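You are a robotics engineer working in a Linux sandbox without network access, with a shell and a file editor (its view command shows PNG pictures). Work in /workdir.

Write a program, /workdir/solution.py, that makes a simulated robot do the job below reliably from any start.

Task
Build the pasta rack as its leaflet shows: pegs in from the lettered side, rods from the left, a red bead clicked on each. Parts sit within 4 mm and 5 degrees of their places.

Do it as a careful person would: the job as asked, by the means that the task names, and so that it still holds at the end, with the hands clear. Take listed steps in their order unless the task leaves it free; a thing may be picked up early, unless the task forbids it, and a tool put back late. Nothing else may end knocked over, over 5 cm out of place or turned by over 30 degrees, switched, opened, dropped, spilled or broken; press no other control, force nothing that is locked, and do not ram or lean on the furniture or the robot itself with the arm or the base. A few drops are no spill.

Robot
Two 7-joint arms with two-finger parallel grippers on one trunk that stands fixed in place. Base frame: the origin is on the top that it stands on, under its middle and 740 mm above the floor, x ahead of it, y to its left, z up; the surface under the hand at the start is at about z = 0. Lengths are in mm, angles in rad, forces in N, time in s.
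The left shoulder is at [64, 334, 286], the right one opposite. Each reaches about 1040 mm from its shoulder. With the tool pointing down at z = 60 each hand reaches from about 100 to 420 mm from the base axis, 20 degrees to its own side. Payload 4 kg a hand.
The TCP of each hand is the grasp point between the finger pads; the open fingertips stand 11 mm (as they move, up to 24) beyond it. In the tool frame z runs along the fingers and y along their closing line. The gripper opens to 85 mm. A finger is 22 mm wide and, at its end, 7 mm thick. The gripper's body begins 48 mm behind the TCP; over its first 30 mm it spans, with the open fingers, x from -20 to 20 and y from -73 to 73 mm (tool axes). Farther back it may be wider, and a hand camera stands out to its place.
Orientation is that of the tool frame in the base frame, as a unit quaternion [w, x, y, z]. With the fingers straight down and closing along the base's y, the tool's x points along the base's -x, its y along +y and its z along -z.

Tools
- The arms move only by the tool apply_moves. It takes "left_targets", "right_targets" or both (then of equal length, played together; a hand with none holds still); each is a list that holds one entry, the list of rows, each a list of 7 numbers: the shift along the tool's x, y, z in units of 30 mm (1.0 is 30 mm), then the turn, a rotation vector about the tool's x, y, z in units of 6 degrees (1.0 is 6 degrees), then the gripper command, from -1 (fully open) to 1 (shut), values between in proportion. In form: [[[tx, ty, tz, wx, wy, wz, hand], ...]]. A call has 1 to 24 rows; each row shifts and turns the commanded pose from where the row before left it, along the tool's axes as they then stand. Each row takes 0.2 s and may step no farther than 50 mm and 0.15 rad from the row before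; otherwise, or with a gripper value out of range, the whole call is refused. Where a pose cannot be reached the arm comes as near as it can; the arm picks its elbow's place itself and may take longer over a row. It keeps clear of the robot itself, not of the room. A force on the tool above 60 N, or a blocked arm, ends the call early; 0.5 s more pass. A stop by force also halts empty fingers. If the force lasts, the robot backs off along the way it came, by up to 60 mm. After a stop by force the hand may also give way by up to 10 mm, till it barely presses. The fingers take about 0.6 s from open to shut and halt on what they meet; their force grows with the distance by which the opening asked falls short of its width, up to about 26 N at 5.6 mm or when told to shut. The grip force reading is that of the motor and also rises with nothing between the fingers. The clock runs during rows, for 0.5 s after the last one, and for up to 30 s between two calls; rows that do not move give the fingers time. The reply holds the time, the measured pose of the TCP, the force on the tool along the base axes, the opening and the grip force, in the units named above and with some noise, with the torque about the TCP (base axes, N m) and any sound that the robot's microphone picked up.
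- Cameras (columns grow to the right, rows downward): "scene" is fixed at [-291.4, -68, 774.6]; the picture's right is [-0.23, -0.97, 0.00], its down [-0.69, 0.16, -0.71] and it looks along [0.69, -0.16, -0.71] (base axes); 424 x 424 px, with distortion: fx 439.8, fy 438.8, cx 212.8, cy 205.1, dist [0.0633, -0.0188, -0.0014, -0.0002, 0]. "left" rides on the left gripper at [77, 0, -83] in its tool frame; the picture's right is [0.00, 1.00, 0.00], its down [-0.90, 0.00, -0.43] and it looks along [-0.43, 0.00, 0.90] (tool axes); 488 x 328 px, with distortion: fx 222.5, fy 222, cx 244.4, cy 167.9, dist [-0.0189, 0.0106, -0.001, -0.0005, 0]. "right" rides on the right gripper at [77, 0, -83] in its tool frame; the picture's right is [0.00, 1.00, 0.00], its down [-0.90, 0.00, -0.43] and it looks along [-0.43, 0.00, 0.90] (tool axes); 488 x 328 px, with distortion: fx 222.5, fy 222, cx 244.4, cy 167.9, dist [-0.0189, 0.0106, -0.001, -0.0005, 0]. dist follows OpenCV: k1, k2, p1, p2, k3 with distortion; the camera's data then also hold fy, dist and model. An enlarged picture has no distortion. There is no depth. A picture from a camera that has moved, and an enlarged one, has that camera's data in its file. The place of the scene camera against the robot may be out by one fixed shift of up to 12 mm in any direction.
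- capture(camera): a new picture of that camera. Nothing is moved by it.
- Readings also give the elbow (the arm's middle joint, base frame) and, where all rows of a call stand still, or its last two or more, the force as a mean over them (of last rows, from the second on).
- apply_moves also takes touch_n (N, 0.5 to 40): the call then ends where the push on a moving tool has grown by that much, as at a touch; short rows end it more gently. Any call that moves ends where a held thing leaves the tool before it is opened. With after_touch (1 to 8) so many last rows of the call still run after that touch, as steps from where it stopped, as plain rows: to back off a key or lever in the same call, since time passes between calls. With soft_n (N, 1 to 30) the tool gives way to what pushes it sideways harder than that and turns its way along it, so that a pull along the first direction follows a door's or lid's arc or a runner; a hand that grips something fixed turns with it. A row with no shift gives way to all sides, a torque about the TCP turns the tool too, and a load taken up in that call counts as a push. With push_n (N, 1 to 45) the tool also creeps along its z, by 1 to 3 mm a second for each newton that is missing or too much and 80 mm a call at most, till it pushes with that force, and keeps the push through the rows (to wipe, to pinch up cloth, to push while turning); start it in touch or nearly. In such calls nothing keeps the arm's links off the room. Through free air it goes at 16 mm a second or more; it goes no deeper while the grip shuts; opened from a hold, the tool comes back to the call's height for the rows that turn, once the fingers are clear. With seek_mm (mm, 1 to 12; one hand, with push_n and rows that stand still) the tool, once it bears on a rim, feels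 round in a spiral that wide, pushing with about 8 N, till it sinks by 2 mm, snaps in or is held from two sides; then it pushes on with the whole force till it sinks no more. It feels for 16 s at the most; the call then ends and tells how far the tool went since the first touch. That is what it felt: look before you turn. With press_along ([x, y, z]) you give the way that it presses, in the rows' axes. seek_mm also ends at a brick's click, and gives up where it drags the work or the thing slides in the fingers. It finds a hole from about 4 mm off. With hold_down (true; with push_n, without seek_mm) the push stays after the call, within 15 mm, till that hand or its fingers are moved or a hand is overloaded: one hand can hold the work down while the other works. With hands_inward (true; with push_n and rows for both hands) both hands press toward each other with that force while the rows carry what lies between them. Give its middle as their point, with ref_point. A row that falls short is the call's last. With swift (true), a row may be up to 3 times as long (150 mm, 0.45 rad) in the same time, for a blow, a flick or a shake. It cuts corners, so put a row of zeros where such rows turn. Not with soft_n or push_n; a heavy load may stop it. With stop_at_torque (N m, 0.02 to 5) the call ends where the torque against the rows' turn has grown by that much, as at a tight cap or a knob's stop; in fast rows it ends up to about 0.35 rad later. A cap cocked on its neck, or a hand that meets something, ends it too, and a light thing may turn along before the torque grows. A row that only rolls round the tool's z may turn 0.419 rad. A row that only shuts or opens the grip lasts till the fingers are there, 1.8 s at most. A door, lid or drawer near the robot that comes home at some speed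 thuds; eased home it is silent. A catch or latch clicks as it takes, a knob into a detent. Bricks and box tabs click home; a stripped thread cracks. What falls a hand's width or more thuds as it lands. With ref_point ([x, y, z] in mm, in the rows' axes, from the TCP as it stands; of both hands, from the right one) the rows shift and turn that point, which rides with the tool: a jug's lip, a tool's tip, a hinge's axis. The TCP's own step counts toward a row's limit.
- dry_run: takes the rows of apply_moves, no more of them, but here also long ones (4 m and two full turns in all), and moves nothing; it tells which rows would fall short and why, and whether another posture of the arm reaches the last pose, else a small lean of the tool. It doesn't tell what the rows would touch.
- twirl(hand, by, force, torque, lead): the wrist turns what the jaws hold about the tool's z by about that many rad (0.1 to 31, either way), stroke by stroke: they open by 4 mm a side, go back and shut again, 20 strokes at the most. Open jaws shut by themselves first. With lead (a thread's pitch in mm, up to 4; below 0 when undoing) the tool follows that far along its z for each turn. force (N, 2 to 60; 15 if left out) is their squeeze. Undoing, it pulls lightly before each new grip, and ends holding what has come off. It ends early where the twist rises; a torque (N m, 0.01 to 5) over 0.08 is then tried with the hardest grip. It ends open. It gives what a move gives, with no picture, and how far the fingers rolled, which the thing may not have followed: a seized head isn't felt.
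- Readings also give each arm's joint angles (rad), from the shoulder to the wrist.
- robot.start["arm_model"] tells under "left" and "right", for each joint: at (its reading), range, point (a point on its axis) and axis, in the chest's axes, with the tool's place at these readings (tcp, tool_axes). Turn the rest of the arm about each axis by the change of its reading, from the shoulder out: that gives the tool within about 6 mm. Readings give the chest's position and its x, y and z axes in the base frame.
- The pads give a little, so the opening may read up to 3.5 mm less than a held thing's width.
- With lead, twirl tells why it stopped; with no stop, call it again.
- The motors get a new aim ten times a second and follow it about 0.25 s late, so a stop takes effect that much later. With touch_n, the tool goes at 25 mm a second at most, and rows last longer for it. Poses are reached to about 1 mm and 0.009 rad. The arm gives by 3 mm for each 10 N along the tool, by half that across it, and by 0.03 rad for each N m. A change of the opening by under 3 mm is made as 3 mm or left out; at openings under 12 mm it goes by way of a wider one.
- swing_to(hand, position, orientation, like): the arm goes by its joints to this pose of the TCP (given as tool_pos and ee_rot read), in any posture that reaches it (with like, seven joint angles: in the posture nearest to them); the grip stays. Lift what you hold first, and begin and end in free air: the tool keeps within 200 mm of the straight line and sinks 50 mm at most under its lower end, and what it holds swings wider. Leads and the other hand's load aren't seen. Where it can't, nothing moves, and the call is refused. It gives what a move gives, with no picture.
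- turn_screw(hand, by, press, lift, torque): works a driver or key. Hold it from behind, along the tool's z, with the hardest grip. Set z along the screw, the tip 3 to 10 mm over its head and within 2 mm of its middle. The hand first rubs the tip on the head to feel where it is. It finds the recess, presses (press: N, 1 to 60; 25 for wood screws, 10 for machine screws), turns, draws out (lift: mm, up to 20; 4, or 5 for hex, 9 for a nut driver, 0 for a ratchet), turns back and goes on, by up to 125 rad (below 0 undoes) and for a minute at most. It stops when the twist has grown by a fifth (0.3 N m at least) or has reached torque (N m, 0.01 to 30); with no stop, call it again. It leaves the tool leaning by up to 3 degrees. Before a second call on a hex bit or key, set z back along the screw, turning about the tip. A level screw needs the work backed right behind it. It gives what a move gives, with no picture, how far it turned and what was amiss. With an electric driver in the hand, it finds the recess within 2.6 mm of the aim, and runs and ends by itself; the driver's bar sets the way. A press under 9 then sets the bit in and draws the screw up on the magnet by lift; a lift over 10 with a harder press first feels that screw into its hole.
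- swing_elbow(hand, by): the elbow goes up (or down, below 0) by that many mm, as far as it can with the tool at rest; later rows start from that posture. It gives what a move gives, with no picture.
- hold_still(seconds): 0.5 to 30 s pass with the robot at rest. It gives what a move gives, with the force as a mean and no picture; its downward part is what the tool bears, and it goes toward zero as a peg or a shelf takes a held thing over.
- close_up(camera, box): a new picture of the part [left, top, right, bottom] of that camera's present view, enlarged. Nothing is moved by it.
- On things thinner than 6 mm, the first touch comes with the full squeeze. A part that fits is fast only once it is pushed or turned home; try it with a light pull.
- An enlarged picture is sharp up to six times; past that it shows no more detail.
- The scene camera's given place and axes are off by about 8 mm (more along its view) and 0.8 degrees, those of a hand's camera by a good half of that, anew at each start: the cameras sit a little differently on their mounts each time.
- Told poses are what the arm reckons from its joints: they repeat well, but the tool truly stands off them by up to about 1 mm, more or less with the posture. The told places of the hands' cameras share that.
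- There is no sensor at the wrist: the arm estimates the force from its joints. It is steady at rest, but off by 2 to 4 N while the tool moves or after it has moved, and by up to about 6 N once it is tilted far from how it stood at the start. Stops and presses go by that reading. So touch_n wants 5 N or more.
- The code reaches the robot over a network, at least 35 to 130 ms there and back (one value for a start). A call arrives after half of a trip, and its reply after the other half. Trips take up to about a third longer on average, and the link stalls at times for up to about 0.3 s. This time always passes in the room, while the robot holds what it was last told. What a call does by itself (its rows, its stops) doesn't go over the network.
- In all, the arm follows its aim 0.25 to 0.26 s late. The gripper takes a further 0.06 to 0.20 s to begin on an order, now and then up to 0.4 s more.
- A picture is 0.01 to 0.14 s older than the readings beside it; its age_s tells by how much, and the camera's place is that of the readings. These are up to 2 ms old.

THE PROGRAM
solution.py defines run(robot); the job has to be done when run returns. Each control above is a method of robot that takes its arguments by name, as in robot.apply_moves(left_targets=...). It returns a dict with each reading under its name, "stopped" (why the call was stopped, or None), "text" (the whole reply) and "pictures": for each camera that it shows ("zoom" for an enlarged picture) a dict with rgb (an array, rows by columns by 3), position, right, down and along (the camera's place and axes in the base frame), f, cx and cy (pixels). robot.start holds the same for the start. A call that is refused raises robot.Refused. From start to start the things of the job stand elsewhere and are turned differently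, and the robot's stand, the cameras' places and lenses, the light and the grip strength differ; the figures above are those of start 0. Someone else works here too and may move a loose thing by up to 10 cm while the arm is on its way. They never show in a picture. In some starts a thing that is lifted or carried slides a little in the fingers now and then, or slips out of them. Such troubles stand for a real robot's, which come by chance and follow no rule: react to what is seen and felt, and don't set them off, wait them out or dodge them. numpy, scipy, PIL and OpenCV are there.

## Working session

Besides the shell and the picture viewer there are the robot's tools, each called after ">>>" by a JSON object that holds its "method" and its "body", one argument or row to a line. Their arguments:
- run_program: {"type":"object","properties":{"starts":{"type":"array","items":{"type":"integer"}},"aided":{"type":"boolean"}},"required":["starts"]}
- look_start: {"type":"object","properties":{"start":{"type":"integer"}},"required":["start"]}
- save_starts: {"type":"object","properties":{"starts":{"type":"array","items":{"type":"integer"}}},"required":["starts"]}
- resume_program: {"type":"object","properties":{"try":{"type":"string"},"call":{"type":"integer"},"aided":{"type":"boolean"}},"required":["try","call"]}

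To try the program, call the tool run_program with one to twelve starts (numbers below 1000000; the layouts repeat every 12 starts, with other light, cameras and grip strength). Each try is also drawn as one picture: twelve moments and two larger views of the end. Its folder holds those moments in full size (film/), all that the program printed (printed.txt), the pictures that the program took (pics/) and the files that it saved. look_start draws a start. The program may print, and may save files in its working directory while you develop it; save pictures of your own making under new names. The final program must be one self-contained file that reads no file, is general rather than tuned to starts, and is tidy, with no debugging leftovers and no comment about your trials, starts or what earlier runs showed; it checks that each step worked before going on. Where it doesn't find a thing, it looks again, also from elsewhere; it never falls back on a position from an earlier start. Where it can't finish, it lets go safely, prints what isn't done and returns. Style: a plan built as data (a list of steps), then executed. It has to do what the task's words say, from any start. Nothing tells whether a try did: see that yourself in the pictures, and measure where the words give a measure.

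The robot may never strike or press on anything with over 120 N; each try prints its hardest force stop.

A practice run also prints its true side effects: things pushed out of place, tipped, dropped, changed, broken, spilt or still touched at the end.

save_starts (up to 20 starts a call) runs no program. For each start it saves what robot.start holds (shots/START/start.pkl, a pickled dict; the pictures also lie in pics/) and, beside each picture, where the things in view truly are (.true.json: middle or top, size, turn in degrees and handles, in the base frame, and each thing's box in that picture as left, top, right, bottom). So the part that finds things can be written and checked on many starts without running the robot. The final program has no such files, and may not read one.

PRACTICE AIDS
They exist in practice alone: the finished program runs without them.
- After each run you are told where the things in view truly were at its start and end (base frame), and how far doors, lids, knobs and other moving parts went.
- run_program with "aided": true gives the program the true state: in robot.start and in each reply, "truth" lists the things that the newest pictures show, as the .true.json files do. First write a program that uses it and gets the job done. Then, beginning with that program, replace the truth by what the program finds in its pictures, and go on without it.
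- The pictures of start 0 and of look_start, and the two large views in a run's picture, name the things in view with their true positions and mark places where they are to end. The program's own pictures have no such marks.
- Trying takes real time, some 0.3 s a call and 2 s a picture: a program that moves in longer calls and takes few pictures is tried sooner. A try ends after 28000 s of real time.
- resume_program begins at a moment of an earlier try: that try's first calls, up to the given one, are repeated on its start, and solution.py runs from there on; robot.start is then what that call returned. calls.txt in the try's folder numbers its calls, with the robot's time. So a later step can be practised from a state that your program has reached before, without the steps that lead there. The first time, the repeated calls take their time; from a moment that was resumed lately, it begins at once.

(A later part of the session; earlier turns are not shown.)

```bash
cd /workdir; cat src/k_build.py src/h_work.py
```

```text
# ------------------------------------------------------------------ carrying out the plan

ATTEMPTS = 8


class Builder:
    """Carries out the steps; each action raises Trouble unless it has seen that it worked."""

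    def __init__(self, robot):
        self.rig = Rig(robot)
        self.surveyor, self.worker = Surveyor(self.rig), Worker(self.rig)
        self.fitter, self.planner = Fitter(self.worker), self.worker.planner
        self.rack, self.done, self.place = self.fitter.rack, [], None

    def loose(self, *kinds):
        return [thing for thing in self.rig.things if thing.kind in kinds and thing not in self.rack.values()]

    def to_do(self):
        return [step for step in PLAN if not any(step is past for past in self.done)]

    def keep_clear(self):
        return [] if self.place is None else [site(self.place, 60)]

    # the actions

    def survey(self, step):
        self.surveyor.survey()

    def stand(self, step):
        """Clears a place at which the arms can do all steps, and stands the foot there."""
        if not self.loose("foot") or any(self.surveyor.missing(kinds) for kinds in STOCK):
            raise Trouble("not all parts are to be found")
        foot = self.loose("foot")[0]
        rehearsal = Rehearsal(self.planner, foot)
        if self.place is None:
            self.place = rehearsal.best_place()
        if self.place is None:
            raise Trouble("there is no place at which the rack can be built")
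        for part, detour in itertools.islice(iter(lambda: rehearsal.clearing(self.place), None), 15):
            self.worker.move(part, detour)
        far, angle = apart(foot.T, self.place)
        if far > 10 or angle > 2:
            ways = rehearsal.ways_to_move(self.place, self.planner.picks(foot, self.rig.things, 12))
            if not ways or len(rehearsal.uncovered(self.place)) < len(rehearsal.parts):
                self.place = None
                raise Trouble("the foot can't be brought to its place")
            self.worker.move(foot, (*min(ways, key=lambda way: way[0])[1:], self.place))
            self.surveyor.calibrate(foot, [], 2)
        self.rack["foot"] = foot

    def make_sure(self, part):
        """Looks again which way round a part lies; where its neighbours hide that, after moving it into the open."""
        self.surveyor.study(part)
        detour = not part.sure and self.planner.detour(part, self.keep_clear() + [Thing(part.kind, part.T)])
        if detour:
            self.worker.move(part, detour)
            self.surveyor.study(part)
        part.sure = True

    def hemming(self, part):
        """The loose neighbours that keep the fingers from a part, alone or together."""
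        neighbours, freeing = sorted((t for t in self.loose(*STANDOFF) if t is not part), key=lambda t: -overlap(t, part))[:4], []
        for group in (set(group) for count in range(4) for group in itertools.combinations(neighbours, count)):
            if not any(smaller <= group for smaller in freeing) and self.planner.picks(part, [t for t in self.rig.things if t not in group], 1):
                freeing.append(group)
        return list(dict.fromkeys(t for group in freeing for t in neighbours if t in group))

    def detours(self, step, parts):
        """Moves that may bring a part within reach of its seat: shifting it, tipping it over, or shifting what hems it in."""
        rig, planner, rack = self.rig, self.planner, list(self.rack.values())
        for part in parts:
            yield part, planner.staging(step, self.fitter.seat(step), part, rig.things, rack, self.keep_clear())
        for part in parts:
            for grasp, rest in tippings(part.kind, part.T) if part.kind in ("bar", "bead") else ():
                picks = planner.picks(part, rig.things, choices=[grasp])
                yield part, picks and planner.staging(step, self.fitter.seat(step), part, rig.things, rack, self.keep_clear(), picks, rest)
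        for part in parts:
            for neighbour in self.hemming(part):
                yield neighbour, planner.detour(neighbour, self.keep_clear() + [Thing(t.kind, t.T) for t in (part, neighbour)])
        for part in parts:
            yield part, planner.detour(part, self.keep_clear() + [Thing(part.kind, part.T)])

    def fetch(self, step):
        """Takes a part so that it can go straight to its seat; where none lies handy, first shifts one, or its neighbour."""
        for _ in range(4):
            parts, target, rack = self.loose(step.kind), self.fitter.seat(step), list(self.rack.values())
            if not parts:
                raise Trouble("no %s is to be found" % step.kind)
            for part in parts:
                if not part.sure:
                    self.make_sure(part)
            found = [(*way, part) for part in parts for way in [self.planner.direct(step, target, part, self.rig.things, rack)] if way]
            if found:
                _, pick, T, grasp, part = min(found, key=lambda entry: entry[0])
                note("fetch " + step.name, (pick.hand, grasp.tilt, grasp.G[:3, 3].round(), part.middle.round()))
                self.worker.take(part, pick, T, grasp)
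                return pick.hand, grasp
            part, detour = next((entry for entry in self.detours(step, parts) if entry[1]), (None, None))
            if not detour:
                break
            self.worker.move(part, detour)
        raise Trouble("no %s can be brought to its seat" % step.kind)

    def fit_part(self, step, insert):
        """Brings a part before its seat, has it inserted, lets go of it and looks whether it stays."""
        rig = self.rig
        if step.action == "feed":
            way, grasp = self.fitter.regrip(step)
        else:
            hand, grasp = self.fetch(step)
            way = self.fitter.approach(step, hand, grasp)
        rig.busy = {way.hand}
        insert(step, way.hand, way.trail)
        rig.busy, self.rack[step.name], self.worker.in_hand = set(), rig.load[way.hand][0], None
        self.done.append(step)
        if step.kind == "rod":
            self.worker.release(way.hand, grasp.opening, 55 * Z)
        else:
            self.worker.release(way.hand, grasp.width + GAPE / 2, -45 * rig.aim[way.hand][:3, 2])
        self.inspect([step])

    def sink(self, step):
        self.fit_part(step, self.fitter.sink)

    def thread(self, step):
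        self.fit_part(step, self.fitter.thread)

    feed = thread

    def click(self, step):
        self.fit_part(step, self.fitter.click)

    def gone(self, step):
        """Whether a fitted part has left its seat: no view shows it there, and two should have."""
        misses = 0
        for view in self.surveyor.views_of(self.rack[step.name]):
            seen = self.fitter.see_part(step, view)
            if seen:
                return False
            misses += seen is not None
        return misses > 1

    def inspect(self, steps):
        """Looks for the parts of these steps, unless they bear others; one that is gone counts as lost, and its steps as not done."""
        lost = []
        for step in steps[::-1]:
            if not any(step.name in past.mates for past in self.done) and self.gone(step):
                self.rig.things.remove(self.rack.pop(step.name))
                self.done = [past for past in self.done if past.name != step.name]
                lost.append(step.name)
        if lost:
            raise Trouble("not in its seat: " + ", ".join(lost))

    def check(self, step=None):
        """Looks the whole rack over, as far as it is built; a bare foot that was moved is to be stood up anew."""
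        foot = self.rack["foot"]
        if not any(self.fitter.see_foot(view) for view in self.surveyor.views_of(foot)):
            self.surveyor.find_rack(foot, list(self.rack.values()))
            if len(self.rack) == 1:
                self.done = [past for past in self.done if past.name != "foot"]
                self.rack.clear()
        self.inspect(list({past.name: past for past in self.done if past.seat is not None}.values()))

    # mending

    def unload(self, hand, step):
        """Frees a hand of its load: a half threaded rod stays in its bar, anything else goes back on the table."""
        rig, (part, H) = self.rig, self.rig.load[hand]
        part.T = rig.sighted(hand) @ H
        if rig.opening(hand) < 3:
            rig.load[hand] = None
            return
        if step.seat is not None and part.kind == step.kind:
            self.fitter.back_out(step, hand)
        if part in self.rack.values():
            self.worker.release(hand, rig.opening(hand) + GAPE, 55 * Z)
        else:
            detour = self.planner.detour(part, [] if part.kind == "foot" else self.keep_clear(), picks=[self.worker.taken[hand]])
            if not detour:
                raise Trouble("there is no place for the %s" % part.kind)
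            part.sure = part.kind not in TELLS
            self.worker.put(hand, detour[3], detour[2])

    def let_go(self, step):
        rig = self.rig
        rig.busy = set()
        for hand in HANDS:
            if rig.load[hand]:
                self.unload(hand, step)
            elif 3 < rig.opening(hand) < 70 and rig.asked[hand] == 0:
                rig.grip(hand, rig.opening(hand) + GAPE)
            self.worker.withdraw(hand)

    def recover(self, step):
        """After a trouble: frees the hands, and finds out anew where the parts are."""
        rig = self.rig
        self.let_go(step)
        if self.done:
            lost = [thing for thing in rig.things if thing is self.worker.in_hand or thing.kind == "unknown"]
            rig.things, self.worker.in_hand = [thing for thing in rig.things if thing not in lost], None
            if lost or any(self.surveyor.missing(kinds) for kinds in STOCK):
                near = [*self.loose("foot"), *self.rack.values(), *lost]
                self.surveyor.recount(near[-1].middle if near else 340 * X, self.loose("foot", *STANDOFF))
        if "foot" in self.rack:
            self.check()

    def build(self):
        """Goes through the plan, mending what goes wrong, till all is done or a step has failed too often."""
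        failures, shaken = Counter(), False
        while self.to_do() and max(failures.values(), default=0) < ATTEMPTS:
            step = self.to_do()[0]
            try:
                if shaken:
                    self.recover(last)
                shaken, last = False, step
                step = self.to_do()[0]
                note("STEP %s %s" % (step.name, step.action), self.rig.reading["clock"])
                getattr(self, step.action)(step)
                if step.seat is None:
                    self.done.append(step)
            except (Trouble, self.rig.robot.Refused) as trouble:
                print("%s: %s" % (step.name, trouble)); note("TROUBLE", str(trouble))
                failures[step.name] += 1
                shaken = True

    def finish(self):
        """Lets go of everything, takes the hands clear and tells what is left undone."""
        left = self.to_do()
        tasks = [lambda: self.let_go(left[0] if left else PLAN[-1])] + [lambda hand=hand: self.rig.park(hand) for hand in HANDS if self.done]
        for task in itertools.islice(tasks, 9):
            try:
                task()
            except (Trouble, self.rig.robot.Refused) as trouble:
                print("clearing the hands: %s" % trouble)
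                tasks.append(task)
        print("Not done: " + ", ".join(dict.fromkeys(step.name for step in left)) if left else "The rack is built.")


def run(robot):
    builder = Builder(robot)
    builder.build()
    builder.finish()


# ------------------------------------------------------------------ handling the parts

ON_TABLE = (4, 4, 0, 0, 0, 3)
IN_HAND, SLID, SWUNG = (1.2, 0.5, 1.2, 0.5, 0.5, 0.5), (12, 0.5, 12, 0.5, 1, 0.5), (2, 0.5, 2, 0.5, 10, 0.5)
CREPT, GUIDED = (10, 0.5, 10, 0.5, 4, 0.5), (1, 0.5, 12, 0.5, 0.5, 0)
SWINGS = [side * angle for angle in (3, 7, 12, 20, 30, 42, 55, 70, 90) for side in (-1, 1)]
RING = [(0, 0)] + [tuple(radius * circle(1)[k, :2]) for radius, every in ((7, 4), (15, 2)) for k in range(0, 20, every)]
Search = namedtuple("Search", "leeway shifts")
ACROSS = Search((15, 15, 0, 0, 0, 5), [(x, y, 0, 0, 0, 0) for x, y in RING])
ASKEW = Search((0, 0, 15, 6, 0, 0), [(0, 0, z, yaw, 0, 0) for yaw in (0, -4, 4, -8, 8) for z in (0, -7, 7, -15, 15)])


class Worker:
    """Takes, measures, sets down and fits parts."""

    def __init__(self, rig):
        self.rig, self.planner = rig, Planner(rig)
        self.pinch, self.grasped, self.taken, self.in_hand, self.alarms = {}, {}, {}, None, []

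    def screens(self, view, thing):
        """What may stand between a camera and a thing."""
        held = {entry[0]: (hand, entry[1]) for hand, entry in self.rig.load.items() if entry}
        screens = []
        for t in self.rig.things:
            T = self.rig.sighted(held[t][0]) @ held[t][1] if t in held else t.T
            if t is not thing and np.linalg.norm(T[:3, 3] - thing.T[:3, 3]) < 450 and t.kind in SHAPES:
                screens.append((t.shape, lambda T=T: view.of(T), 1.5 if t in held else -0.3))
        return screens

    def measure(self, view, thing, leeway=ON_TABLE, seat=None, pivot=np.zeros(3), search=ACROSS):
        """Refines where a thing is from a picture, and tells whether it was seen there; None if too little of it could show.

        A thing on the table slides about; one with a seat sways about a point of that.
        """
        anchor, pivot = (thing.T, pose(thing.middle)) if seat is None else (seat, seat @ pose(pivot))
        start, screens = untwist(inv(pivot) @ thing.T @ inv(anchor) @ pivot), self.screens(view, thing)

        def sights(loose):
            return [Sight(view, thing.shape, lambda: view.of(loose.T), screens)]

        guesses = [(0, Loose(anchor, leeway, pivot, start))]
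        shown = len(sights(guesses[0][1])[0].outline()[0])
        if shown < 20:
            note("hidden", (thing.kind, shown))
            return None
        if shown > 60 or thing.kind in ("peg", "bead") or search is ASKEW:
            guesses += [(0.08, Loose(anchor, np.maximum(leeway, search.leeway), pivot, start + by)) for by in search.shifts]
        loose, result = best_fit(sights, guesses, 0.8)
        note("measure", thing.kind, sights(loose)[0], loose, result)
        seen = result.good and (result.support > 0.78 or thing.kind != "bead" or seat is not None)
        if seen:
            thing.T = loose.T
        return bool(seen)

    def measure_held(self, hand, close_view=None, guided=False):
        """Refines how the hand holds its load, and tells whether that has kept still.

        It may have slid or swung between the pads; if a hole guides it, it can only have slid lengthwise.
        """
        rig, pinch, H = self.rig, self.pinch[hand], self.grasped[hand]
        thing = rig.load[hand][0]
        thing.T = rig.sighted(hand) @ rig.load[hand][1]
        views = [close_view] if close_view else []

        def sights(loose):
            return [Sight(view, thing.shape, lambda view=view: view.of_held(loose.T), self.screens(view, thing)) for view in views]

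        if views:
            loose, result = best_fit(sights, [(0, Loose(H, IN_HAND, pinch))])
        if not views or result.weakest < 0.7 or loose.strain > 1:
            views.append(rig.look(hand, carry(thing.T, corners(thing.shape))))
            guesses = [(0, Loose(H, IN_HAND, pinch))]
            if sum(len(sight.outline()[0]) for sight in sights(guesses[0][1])) < 15:
                return True
            if guided:
                guesses += [(0.07, Loose(H, GUIDED, pose(pinch[:3, 3], H[:3, :3]), (0, 0, z, 0, 0, 0))) for z in (0, -6, 6, -12, 12)]
            else:
                guesses += [(0.07, Loose(H, SLID, pinch, (x, 0, z, 0, 0, 0))) for x, z in RING]
                guesses += [(0.07, Loose(H, SWUNG, pinch, (0, 0, 0, 0, angle, 0))) for angle in SWINGS]
            loose, result = best_fit(sights, guesses, 0.94)
            if not thing.shape.rounds and (np.abs(loose.d) > IN_HAND)[::2].any():
                loose.leeway = np.maximum(loose.leeway, CREPT)
                result = fit(sights(loose), [loose], (1.5, 1, 0.7))
        note("held", thing.kind, sights(loose)[-1], loose, result)
        if not result.good:
            raise Trouble("the %s can't be made out in the fingers" % thing.kind)
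        rig.load[hand] = thing, loose.T
        if loose.leeway.max() > 9:
            self.grasped[hand] = loose.T
        return loose.leeway.max() < 9 and loose.strain < 2

    def mind_ground(self, hand, place, radius=130):
        """Looks for anything unknown on the table round a place, and marks it as an obstacle."""
        rig, view = self.rig, self.rig.look(hand)
        points = np.array([(*(place[:2] + step), 8) for step in itertools.product(np.arange(-radius, radius, 4), repeat=2)])
        points = points[np.all([points @ normal < offset - 25 for normal, offset in rig.edges], 0)]
        seen, held = carry(inv(view.camera), points), {entry[0]: rig.sighted(h) @ entry[1] for h, entry in rig.load.items() if entry}
        boxes = [box for t in rig.things for box in placed_boxes(t.shape, held.get(t, t.T), 25 if t.kind == "leaflet" else 9)]
        uv = view.pixels(seen)
        odd = view.inside(uv, 5) & (sample(off_colour(view.rgb), uv)[:, 0] > 0.7) & (sample(view.rgb, uv) @ (1.0, 0, -1.0) > 22)
        eye = view.camera[:3, 3]
        odd = points[odd & ~view.hides(seen, 4) & ~behind_boxes(eye, eye + (points - eye) * eye[2] / (eye[2] - 8), boxes)]
        for alarm in self.alarms:
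            odd = odd[~behind_boxes(alarm.T[:3, 3] + 1e5 * Z, odd, boxes_of([alarm]))]
        note("ground", (len(odd), odd.mean(0).round() if len(odd) else ""))
        if len(odd) > 12:
            shape = Shape()
            for cell in np.unique(np.round(odd[:, :2] / 30) * 30, axis=0):
                shape.bulk((*cell, 22), (40, 40, 44))
            self.alarms.append(Thing("unknown", pose(), shape))
            rig.things.append(self.alarms[-1])
            raise Trouble("something unknown lies in the hand's way")

    def close(self, hand, thing, grasp):
        """Shuts the fingers on a thing, which centres it between them."""
        held = inv(self.rig.sighted(hand)) @ thing.T
        pinch = shift(z=tip_reach(grasp.width) - 9)
        off = untwist(inv(pinch) @ held @ grasp.G @ pinch)
        held = pinch @ twist(off * (1, 0, 1, 0, 1, 0)) @ inv(pinch) @ inv(grasp.G)
        opening = self.rig.grip(hand, 0)
        note("grip", self.rig, hand)
        if abs(opening - grasp.width) > 4:
            raise Trouble("the fingers did not get hold of the %s" % thing.kind)
        self.rig.load[hand], self.pinch[hand], self.grasped[hand] = (thing, held), pinch, held

    def take(self, thing, way, T, grasp):
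        rig, hand = self.rig, way.hand
        thing.T, self.taken[hand], self.in_hand = T, (0, way, T, grasp), thing
        rig.grip(hand, grasp.opening)
        rig.travel(way)
        rig.call("hold_still", seconds=0.5)
        view = rig.look(hand, carry(thing.T, corners(thing.shape)))
        if not self.measure(view, thing):
            raise Trouble("the %s is not where it was" % thing.kind)
        self.mind_ground(hand, (thing.T @ grasp.G)[:3, 3])
        at = rig.trimmed(hand, thing.T @ grasp.G)
        back = unit(way.poses[0][:3, 3] - way.poses[1][:3, 3])
        rig.slide(hand, moved(at, 45 * back), step=20)
        if rig.slide(hand, at, step=5, touch_n=12):
            rig.slide(hand, moved(at, 60 * back))
            raise Trouble("the fingers met something on their way to the %s" % thing.kind)
        self.close(hand, thing, grasp)
        rig.slide(hand, moved(at, 12 * Z), step=6)
        rig.slide(hand, moved(at, 70 * Z), step=15)
        note("lifted", rig, hand)
        self.measure_held(hand)

    def release(self, hand, opening, back):
        rig = self.rig
        thing, H = rig.load[hand]
        thing.T = rig.sighted(hand) @ H
        rig.grip(hand, opening)
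        rig.load[hand] = None
        rig.slide(hand, moved(rig.aim[hand], back), step=12)

    def put(self, hand, spot, grasp):
        """Sets the hand's load down; if that has slid so far that the fingers would touch first, as it was taken."""
        rig = self.rig
        thing, H = rig.load[hand]
        way = (self.planner.put_way(hand, thing, spot, grasp._replace(G=inv(H)), rig.things)
               or self.planner.put_way(hand, thing, spot, grasp, rig.things))
        if not way:
            raise Trouble("no way to set the %s down" % thing.kind)
        rig.travel(way)
        self.mind_ground(hand, Thing(thing.kind, spot).middle, 180)
        if not rig.slide(hand, moved(way.poses[1], 8 * Z), step=5, touch_n=10):
            rig.slide(hand, moved(way.poses[1], -0.5 * Z), step=2, touch_n=8)
        note("put", rig, hand)
        self.release(hand, grasp.opening, 70 * Z)
        thing.T = spot
        if not self.measure(rig.look(hand, carry(thing.T, corners(thing.shape))), thing):
            raise Trouble("the %s has not stayed where it was put" % thing.kind)
        self.in_hand = None

    def move(self, thing, detour):
        pick, T, grasp, spot = detour
        note("move", (thing.kind, pick.hand, grasp.tilt, thing.middle.round(), Thing(thing.kind, spot).middle.round()))
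        self.take(thing, pick, T, grasp)
        self.put(pick.hand, spot, grasp)

    def withdraw(self, hand):
        """Takes a hand a little way out from among the things, by the clearest of a few straight moves."""
        rig, now = self.rig, self.rig.tool(hand)
        space = rig.space(hand, load=rig.load[hand], partner=rig.body(other(hand)))
        ways = [moved(now, 60 * unit(up * Z - back * now[:3, 2])) for up, back in ((1, 0), (1, 1), (0, 1))]
        room = [space.tool_clearance([glide(now, T, share) for share in (0.15, 0.3, 0.6, 1)]).clip(None, 20).sum() for T in ways]
        if space.tool_clearance([now])[0] < 20:
            rig.slide(hand, ways[np.argmax(room)], step=5, touch_n=15)
```

```bash
cd /workdir; cat src/j_fit.py
```

```text
# ------------------------------------------------------------------ fitting the parts

NUDGES = ((0, 0), (0, 0), (2, 0), (-2, 0), (0, 1.3), (0, -1.3), (3.5, 0), (-3.5, 0))
FOOT_STAYS = (2, 2, 0, 0, 0, 1)
POST_SWAYS = (0.5, 0.5, 0.5, 0.8, 0.8, 1)
BAR_SWAYS = (3, 3, 0.8, 0.7, 0.7, 1.2)
SEATED = {"post": (0.5, 0.5, 1.5, 0.8, 0.8, 1), "peg": (0.8, 0.8, 2, 1, 1, 0), "bar": BAR_SWAYS,
          "rod": (1, 1, 3, 0.6, 1.2, 0), "bead": (1, 1, 2, 1, 1, 0)}
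ROD_SAG = (52, 56, 88, 94, 116, 122), (0, -1.8, -1.8, 0, 0, 1.8)
ROD_STRAYS = (3, 3, 3, 0.5, 1.2, 0.5)


def look_alike(H, slid, pinch, lens):
    """A held rod's pose if it had slid so far, and swung just so that its tip shows at the same place in the hand's camera."""
    tip = carry(H, ROD_SHAFT * Z)
    across = np.cross(Y, tip - lens[:3, 3])
    swung = -slid * (H[:3, 2] @ across) / (np.cross(Y, tip + slid * H[:3, 2] - pinch[:3, 3]) @ across)
    return pinch @ turn(Y, np.degrees(swung)) @ inv(pinch) @ H @ shift(z=slid)


class Fitter:
    """Brings a held part into its seat on the rack."""

    def __init__(self, worker):
        self.worker, self.rig, self.planner = worker, worker.rig, worker.planner
        self.rack = {}
        self.seats = {step.name: step.seat for step in FITTINGS}

    def seat(self, step):
        """Where a part belongs, going by where its mates were last seen."""
        mates = [self.rack[name].T for name in step.mates]
        nominal = self.rack["foot"].T @ step.seat
        if step.kind == "bar":
            return mates[0] @ shift(z=POST_LENGTH - BAR_SINK)
        if step.kind in ("rod", "bead"):
            left, right = (self.hole(step, side + " cross bar")[:3, 3] for side in HANDS)
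            hole, x = (left, -SOCKET_X) if step.kind == "rod" else (right, SOCKET_X)
            return facing(hole, right - left, nominal[:3, 0]) @ shift(z=step.seat[0, 3] - x + BAR_SIDE)
        return nominal

    def goal(self, step, hand, short=0.0):
        """The tool's pose that holds the part so far short of its seat."""
        return self.seat(step) @ pose(-step.way * short) @ inv(self.rig.load[hand][1])

    def short(self, step, hand):
        """How far the held part is from its seat, along its way in."""
        return -(inv(self.seat(step)) @ self.rig.sighted(hand) @ self.rig.load[hand][1])[:3, 3] @ step.way

    def approach(self, step, hand, grasp):
        """Brings a held part before its seat, spun as little as may be from what was planned."""
        rig, (part, H) = self.rig, self.rig.load[hand]
        choices = [(spin, inv(H @ spin)) for spin in sorted(alike(step.kind, pose()), key=lambda spin: -spin[0, 0])]
        if np.less(apart(inv(H), grasp.G), (3, 4)).all():
            choices.insert(1, (pose(), grasp.G))
        for spin, G in choices:
            way = self.planner.fit_way(step, hand, grasp._replace(G=G), self.seat(step), rig.things, list(self.rack.values()), rig.fixed(hand))
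            if way:
                break
        else:
            raise Trouble("no way to the seat of the %s" % step.name)
        rig.load[hand], self.worker.grasped[hand] = (part, H @ spin), self.worker.grasped[hand] @ spin
        rig.travel(way)
        if step.kind == "peg":
            self.worker.mind_ground(hand, way.poses[0][:3, 3])
        return way

    def eye_socket(self, step, hand):
        """Holds the part before its socket and measures both."""
        rig, foot = self.rig, self.rack["foot"]
        rig.slide(hand, self.goal(step, hand, step.depth + STANDOFF[step.kind]), step=10)
        view = rig.look(hand, carry(foot.T, [(step.seat[0, 3] + x, y, z) for x in (-30, 30) for y in (-50, 35) for z in (18, 80)]))
        if not self.worker.measure(view, foot, FOOT_STAYS):
            raise Trouble("the foot is not where it was")
        self.worker.measure_held(hand, view)

    def eye_post(self, step, hand):
        """Holds the bar beside the top of its post and measures both."""
        rig, post = self.rig, self.rack[step.mates[0]]
        top = post.T @ shift(z=POST_LENGTH)
        marks = carry(top, [(x, y, z) for x in (-12, 12) for y in (-18, 18) for z in (0, -30)])
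        above = self.goal(step, hand, step.depth + 15)
        beside = [moved(above, top[:3, :2] @ (x * np.sign(step.seat[0, 3]), y)) for x in (48, 62) for y in range(-90, 91, 15)]
        rig.slide(hand, max(beside, key=lambda T: rig.would_see(hand, carry(inv(T), marks), rig.opening(hand), rig.load[hand]).sum()
                            - apart(T, above)[0] / 200), step=15)
        view = rig.look(hand, marks, 20)
        if not self.worker.measure(view, post, POST_SWAYS, self.rack["foot"].T @ self.seats[step.mates[0]]):
            raise Trouble("the %s is not where it was" % step.mates[0])
        self.worker.measure_held(hand)
        rig.slide(hand, self.goal(step, hand, step.depth + 12), step=12)

    def before(self, step, hand, short, nudge):
        """Brings the part's leading end into line, so far short of its seat, but for a nudge across and along the closing line."""
        rig, goal, way = self.rig, self.goal(step, hand, short), self.seat(step)[:3, 2]
        lead = carry(rig.load[hand][1], {"peg": PEG_SHANK, "rod": ROD_SHAFT}.get(step.kind, 0) * Z)
        across = unit(np.cross(way, goal[:3, 1])) if abs(way @ goal[:3, 1]) < 0.7 else goal[:3, 0]
        return rig.settle(hand, moved(goal, nudge[0] * across + nudge[1] * np.cross(across, way)), lead)

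    def at_home(self, step, hand):
        """Whether a held bar has gone onto its post, rather than given way in the fingers."""
        self.worker.measure_held(hand)
        return self.short(step, hand) < 4 and apart(self.seat(step), self.rig.sighted(hand) @ self.rig.load[hand][1])[1] < 4

    def sink(self, step, hand, trail):
        """Lowers a post or bar gently into its seat, and starts afresh where it meets the rim."""
        rig, eye = self.rig, self.eye_socket if step.kind == "post" else self.eye_post
        for nudge in NUDGES:
            eye(step, hand)
            way = self.seat(step)[:3, :3] @ step.way
            start = self.before(step, hand, step.depth + 3, nudge)
            for touch in (9, 14):
                rig.slide(hand, moved(start, way * (step.depth + 7)), step=3, touch_n=touch)
                short = self.short(step, hand)
                note("sink %.1f" % short, rig, hand)
                if not 2 <= short <= step.depth - 4:
                    break
            if short < 8 if step.kind == "post" else short < 2 and self.at_home(step, hand):
                return
            rig.slide(hand, moved(start, -way * 9), step=6)
        raise Trouble("the %s does not go in" % step.name)

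    def track(self, hand):
        foot = self.rack["foot"]
        return self.see_foot(self.rig.look(hand, carry(foot.T, corners(foot.shape)), 40))

    def see_foot(self, view):
        """Measures the foot in a view; what stands on it is taken to have moved with it."""
        foot = self.rack["foot"]
        was = foot.T
        seen = self.worker.measure(view, foot, FOOT_STAYS)
        for name, part in self.rack.items():
            followed = foot.T @ inv(was) @ part.T
            strays = [np.linalg.norm(T[:3, 3] - (foot.T @ self.seats.get(name, pose()))[:3, 3]) for T in (followed, part.T)]
            part.T = followed if part is not foot and strays[0] < strays[1] + 1 else part.T
        return seen

    def hole(self, step, name):
        return self.rack[name].T @ shift(-BAR_SIDE, step.seat[1, 3], BAR_HOLE_Z)

    def eye_bar(self, hand, name, more=np.zeros((0, 3))):
        """Measures a cross bar in a picture that also shows some more points."""
        bar = self.rack[name]
        view = self.rig.look(hand, np.vstack([carry(bar.T, corners(bar.shape)), more]), 25)
        if not self.worker.measure(view, bar, BAR_SWAYS, self.rack["foot"].T @ self.seats[name], BAR_HOLE_Z * Z):
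            raise Trouble("the %s is not where it was" % name)
        return view

    def mouth(self, step):
        """How far a peg or rod is from its seat when its tip reaches the hole."""
        if step.kind == "peg":
            return step.depth
        return ROD_SHAFT - (inv(self.seat(step)) @ self.hole(step, step.mates[0]))[2, 3]

    def eye_hole(self, step, hand):
        """Measures what the held peg or rod is to go into."""
        if step.kind == "rod":
            return self.eye_bar(hand, step.mates[0], carry(self.seat(step), [(0, 0, ROD_SHAFT - self.mouth(step) - 50)]))
        if not self.track(hand):
            raise Trouble("the foot is not where it was")

    def eye_rod(self, step, hand, own, avoid):
        """Measures the held rod against its bar, in the hand's own view and from aside with the other hand's camera."""
        rig, helper, name = self.rig, other(hand), step.mates[0]
        bar, hole, (rod, H) = self.rack[name], self.hole(step, name), rig.load[hand]
        rod.T = rig.sighted(hand) @ H
        marks = np.vstack([carry(rod.T, [(0, 0, ROD_SHAFT), (0, 0, ROD_SHAFT - 35)]), carry(bar.T, [(0, y, BAR_HEIGHT) for y in (-105, 105)])])

        def dislike(axes, along):
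            x, y, z = (along @ hole[:3, :3]).T
            return 3 * abs(abs(y) - 0.75) + abs(x) + 100 * ((x < -0.55) | (abs(y) < 0.45))

        if not rig.watch(helper, marks, (240, 300), slopes=(30, 40, 55), avoid=avoid, dislike=dislike):
            return
        aside = rig.look(helper, np.vstack([carry(bar.T, corners(bar.shape)), marks]), 25)
        aside.slack = Loose(pose(), (3, 3, 3, 0.3, 0.3, 0.3))
        sight = Sight(aside, bar.shape, lambda: aside.of(bar.T), self.worker.screens(aside, bar))
        matched, tool = fit([sight], [aside.slack]), rig.sighted(hand)
        note("aside", "bar", sight, aside.slack, matched)

        def sights(loose):
            return [Sight(view, rod.shape, lambda view=view: view.of(tool @ loose.T), self.worker.screens(view, rod)) for view in (own, aside)]

        pinch = self.worker.pinch[hand]
        guesses = [(0.02 * abs(pitch), Loose(H, ROD_STRAYS, pinch, (0, 0, 0, 0, pitch, 0))) for pitch in (0, -1.5, 1.5, -3, 3)]
        guesses += [(0.04, Loose(look_alike(H, slid, pinch, rig.lens[hand]), ROD_STRAYS, pinch)) for slid in (-4, 4, -8, 8, -13, 13)]
        held, result = best_fit(sights, guesses, 0.8)
        note("own", "rod", sights(held)[0], held, result); note("aside", "rod", sights(held)[1], held, result)
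        note("tip shift", carry(inv(hole) @ tool @ held.T, ROD_SHAFT * Z) - carry(inv(hole) @ tool @ H, ROD_SHAFT * Z))
        if matched.good and result.good:
            rig.load[hand], self.worker.grasped[hand] = (rod, held.T), held.T

    def upright(self, step, hand):
        """Measures what a peg or rod is going into, and tells whether that still stands as it should."""
        try:
            self.eye_hole(step, hand)
        except Trouble:
            return False
        return abs(self.rack[step.mates[0]].T[2, 0]) < np.radians(1.8)

    def advance(self, step, hand, start):
        """Pushes a peg or rod in from 3 mm before its hole, and tells whether it went in or pushed the rack along."""
        way, stride, inside = self.seat(step)[:3, 2], 15, -3
        for _ in range(8):
            start = moved(start, stride * way)
            self.rig.slide(hand, start, step=4, touch_n=10)
            note("pushed", self.rig, hand)
            if not self.upright(step, hand):
                return False
            short = self.short(step, hand)
            note("inside", np.array([inside + stride, self.mouth(step) - short, short]))
            if self.mouth(step) - short < inside + stride - 6.5:
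                return False
            if short < 1.5 or stride < 8:
                return short < 4
            inside = self.mouth(step) - short
            stride = min(short, 42 if inside > 18 else 13)
        return False

    def thread(self, step, hand, trail):
        """Feeds a peg or rod into its hole. The rack is too light for the arm to feel a miss, so the camera watches."""
        rig = self.rig
        for attempt, nudge in enumerate(NUDGES):
            if step.action == "thread" or attempt:
                self.track(hand)
            rig.slide(hand, rig.trimmed(hand, self.goal(step, hand, self.mouth(step) + STANDOFF[step.kind])), step=6, touch_n=10)
            view = self.eye_hole(step, hand)
            as_taken = self.worker.measure_held(hand, view, step.action == "feed")
            if step.kind == "rod" and (attempt == 1 or not as_taken):
                self.eye_rod(step, hand, view, rig.body(hand, trail[::2]))
            start = self.before(step, hand, self.mouth(step) + 3, nudge)
            if self.advance(step, hand, start):
                return
            rig.slide(hand, moved(start, -9 * self.seat(step)[:3, 2]), step=4)
            self.eye_hole(step, hand)
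        raise Trouble("%s does not go into the %s" % (step.name, step.mates[0]))

    def hang(self, step):
        """Reckons with a partly threaded rod's hanging askew in the left bar, and gives the pose of the hole's middle."""
        rod, middle = self.rack[step.name], self.seat(step._replace(seat=self.seats[step.name])) @ shift(z=BAR_SIDE)
        behind = -(inv(middle) @ rod.T)[2, 3]
        rod.T = middle @ turn(Y, np.interp(behind, *ROD_SAG)) @ shift(z=-behind)
        return middle

    def regrip(self, step):
        """Grips a half threaded rod beyond the left bar."""
        rig, rod = self.rig, self.rack[step.name]
        middle = self.hang(step)
        found = self.planner.feeding(rod, self.seat(step), rig.things)
        if not found:
            raise Trouble("no way to feed %s home" % step.name)
        way, grasp = found
        hand = way.hand
        rig.grip(hand, grasp.opening)
        rig.travel(way)
        rig.call("hold_still", seconds=0.5)
        view = rig.look(hand, carry(rod.T, [(0, 0, ROD_SHAFT + 10), (0, 0, ROD_SHAFT - 100)]), 25)
        if not self.worker.measure(view, rod, (0, 1, 2, 1, 0, 0), rod.T, carry(inv(rod.T), middle[:3, 3]), ASKEW):
            raise Trouble("%s is not where it was" % step.name)
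        at = rig.trimmed(hand, rod.T @ grasp.G)
        rig.slide(hand, moved(at, 25 * Z), step=15)
        if rig.slide(hand, at, step=5, touch_n=10):
            rig.slide(hand, moved(at, 55 * Z))
            raise Trouble("the fingers met something on their way to %s" % step.name)
        self.worker.close(hand, rod, grasp)
        return way, grasp

    def back(self, step, helper, avoid):
        """Sets the helper's shut fingertips against the rod's head, far enough to take up the left post's play."""
        rig, rod, feed = self.rig, self.rack[step.mates[0]], step._replace(kind="rod", seat=self.seats[step.mates[0]])
        way = self.planner.pressing(helper, rod.T @ shift(z=-ROD_HEAD), rig.things, avoid)
        if not way:
            raise Trouble("no way to hold %s against its bead" % step.mates[0])
        G = inv(rod.T) @ way.poses[1]
        rig.grip(helper, 0)
        rig.travel(way)
        rig.call("hold_still", seconds=0.5)
        self.eye_bar(helper, "left cross bar")
        rod.T = self.seat(feed)
        rod.T = rod.T @ shift(z=max((inv(rod.T) @ self.rack["foot"].T @ feed.seat)[2, 3] + 3, 0.5))
        rig.slide(helper, rig.trimmed(helper, rod.T @ shift(z=-15) @ G), step=10)
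        rig.slide(helper, rig.trimmed(helper, rod.T @ G), step=3, touch_n=8)
        note("backed", rig, helper)
        self.eye_bar(helper, "left cross bar")

    def press(self, step, hand):
        """Presses a bead that sits on its rod's tip till it snaps, while the other hand holds its ground; tells whether it did."""
        rig, helper, along = self.rig, other(hand), self.seat(step)[:3, 2]
        ground = rig.tool(helper)[:3, 3]
        for _ in range(14):
            if "snap" in rig.heard or rig.force(hand) @ along > 45 or self.short(step, hand) < -9:
                break
            yielded = np.clip((ground - rig.tool(helper)[:3, 3]) @ along, -1.2, 1.2)
            rig.play({h: rig.rows(h, [moved(rig.aim[h], along * (sign * 1.5 + yielded))], 5, 2) for h, sign in ((hand, -1), (helper, 1))})
            note("press %.1f" % self.short(step, hand), rig, hand); note("   other", rig, helper)
        snapped = "snap" in rig.heard
        rig.play({h: rig.rows(h, [moved(rig.aim[h], along * (along @ (rig.tool(h) - rig.aim[h])[:3, 3]))], 5, 3) for h in HANDS})
        note("eased %.1f" % self.short(step, hand), rig, hand)
        return snapped

    def click(self, step, hand, trail):
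        """Sets a bead on its rod's tip and presses it home against the other hand's fingertips."""
        rig, helper, rod = self.rig, other(hand), self.rack[step.mates[0]]
        as_taken = rig.load[hand][1]
        self.track(hand)
        self.back(step, helper, rig.body(hand, trail[::2]))
        try:
            for nudge in NUDGES:
                rig.slide(hand, self.goal(step, hand, step.depth + STANDOFF["bead"]), step=10)
                self.worker.measure_held(hand, self.eye_bar(hand, "right cross bar"))
                if not np.less(apart(rig.load[hand][1], as_taken), (3, 8)).all():
                    raise Trouble("%s has shifted in the fingers" % step.name)
                clear = carry(inv(self.seat(step)) @ rod.T, ROD_SHAFT * Z)[2] + 5
                start, rig.heard = self.before(step, hand, clear, nudge), ""
                rig.slide(hand, moved(start, (2 - clear) * self.seat(step)[:3, 2]), step=2, touch_n=6)
                note("set %.1f of %.1f" % (self.short(step, hand), clear - 5), rig, hand)
                if self.short(step, hand) < clear - 14 and self.press(step, hand):
                    return
            raise Trouble("%s does not click home" % step.name)
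        finally:
            rig.slide(helper, moved(rig.aim[helper], -35 * rod.T[:3, 2]), step=12)

    def see_part(self, step, view):
        """Measures a fitted part in a view, and tells whether it shows in its seat."""
        part, seat, pivot = self.rack[step.name], self.seat(step), np.zeros(3)
        if step.kind == "bar":
            seat, pivot = self.rack["foot"].T @ step.seat, BAR_HOLE_Z * Z
        if step.kind == "rod" and step.action == "thread":
            pivot = (inv(seat) @ self.hang(step))[:3, 3]
        was, seen = part.T, self.worker.measure(view, part, SEATED[step.kind], seat, pivot)
        note("seated " + step.name, (seen, untwist(inv(self.seat(step)) @ part.T), untwist(inv(self.rack["foot"].T @ step.seat) @ part.T)))
        if step.kind == "rod" and step.action == "thread":
            part.T = was
        elif step.kind not in ("post", "bar"):
            part.T = seat @ shift(z=np.clip((inv(seat) @ part.T)[2, 3], -2, 2))
        return seen

    def back_out(self, step, hand):
        """Draws a held part clear of its seat, if it is in it; a rod that was being fed goes back halfway."""
        rig, seat = self.rig, self.seat(step)
        clear = ROD_SHAFT - ROD_FIRST if step.action == "feed" else (self.mouth(step) if step.kind == "rod" else step.depth) + 25
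        inside = clear - self.short(step, hand)
        if inside > 0 and np.linalg.norm(carry(inv(seat) @ rig.sighted(hand) @ rig.load[hand][1], np.zeros(3))[:2]) < 15:
            rig.slide(hand, moved(rig.aim[hand], -inside * seat[:3, :3] @ step.way), step=4, touch_n=15)
```

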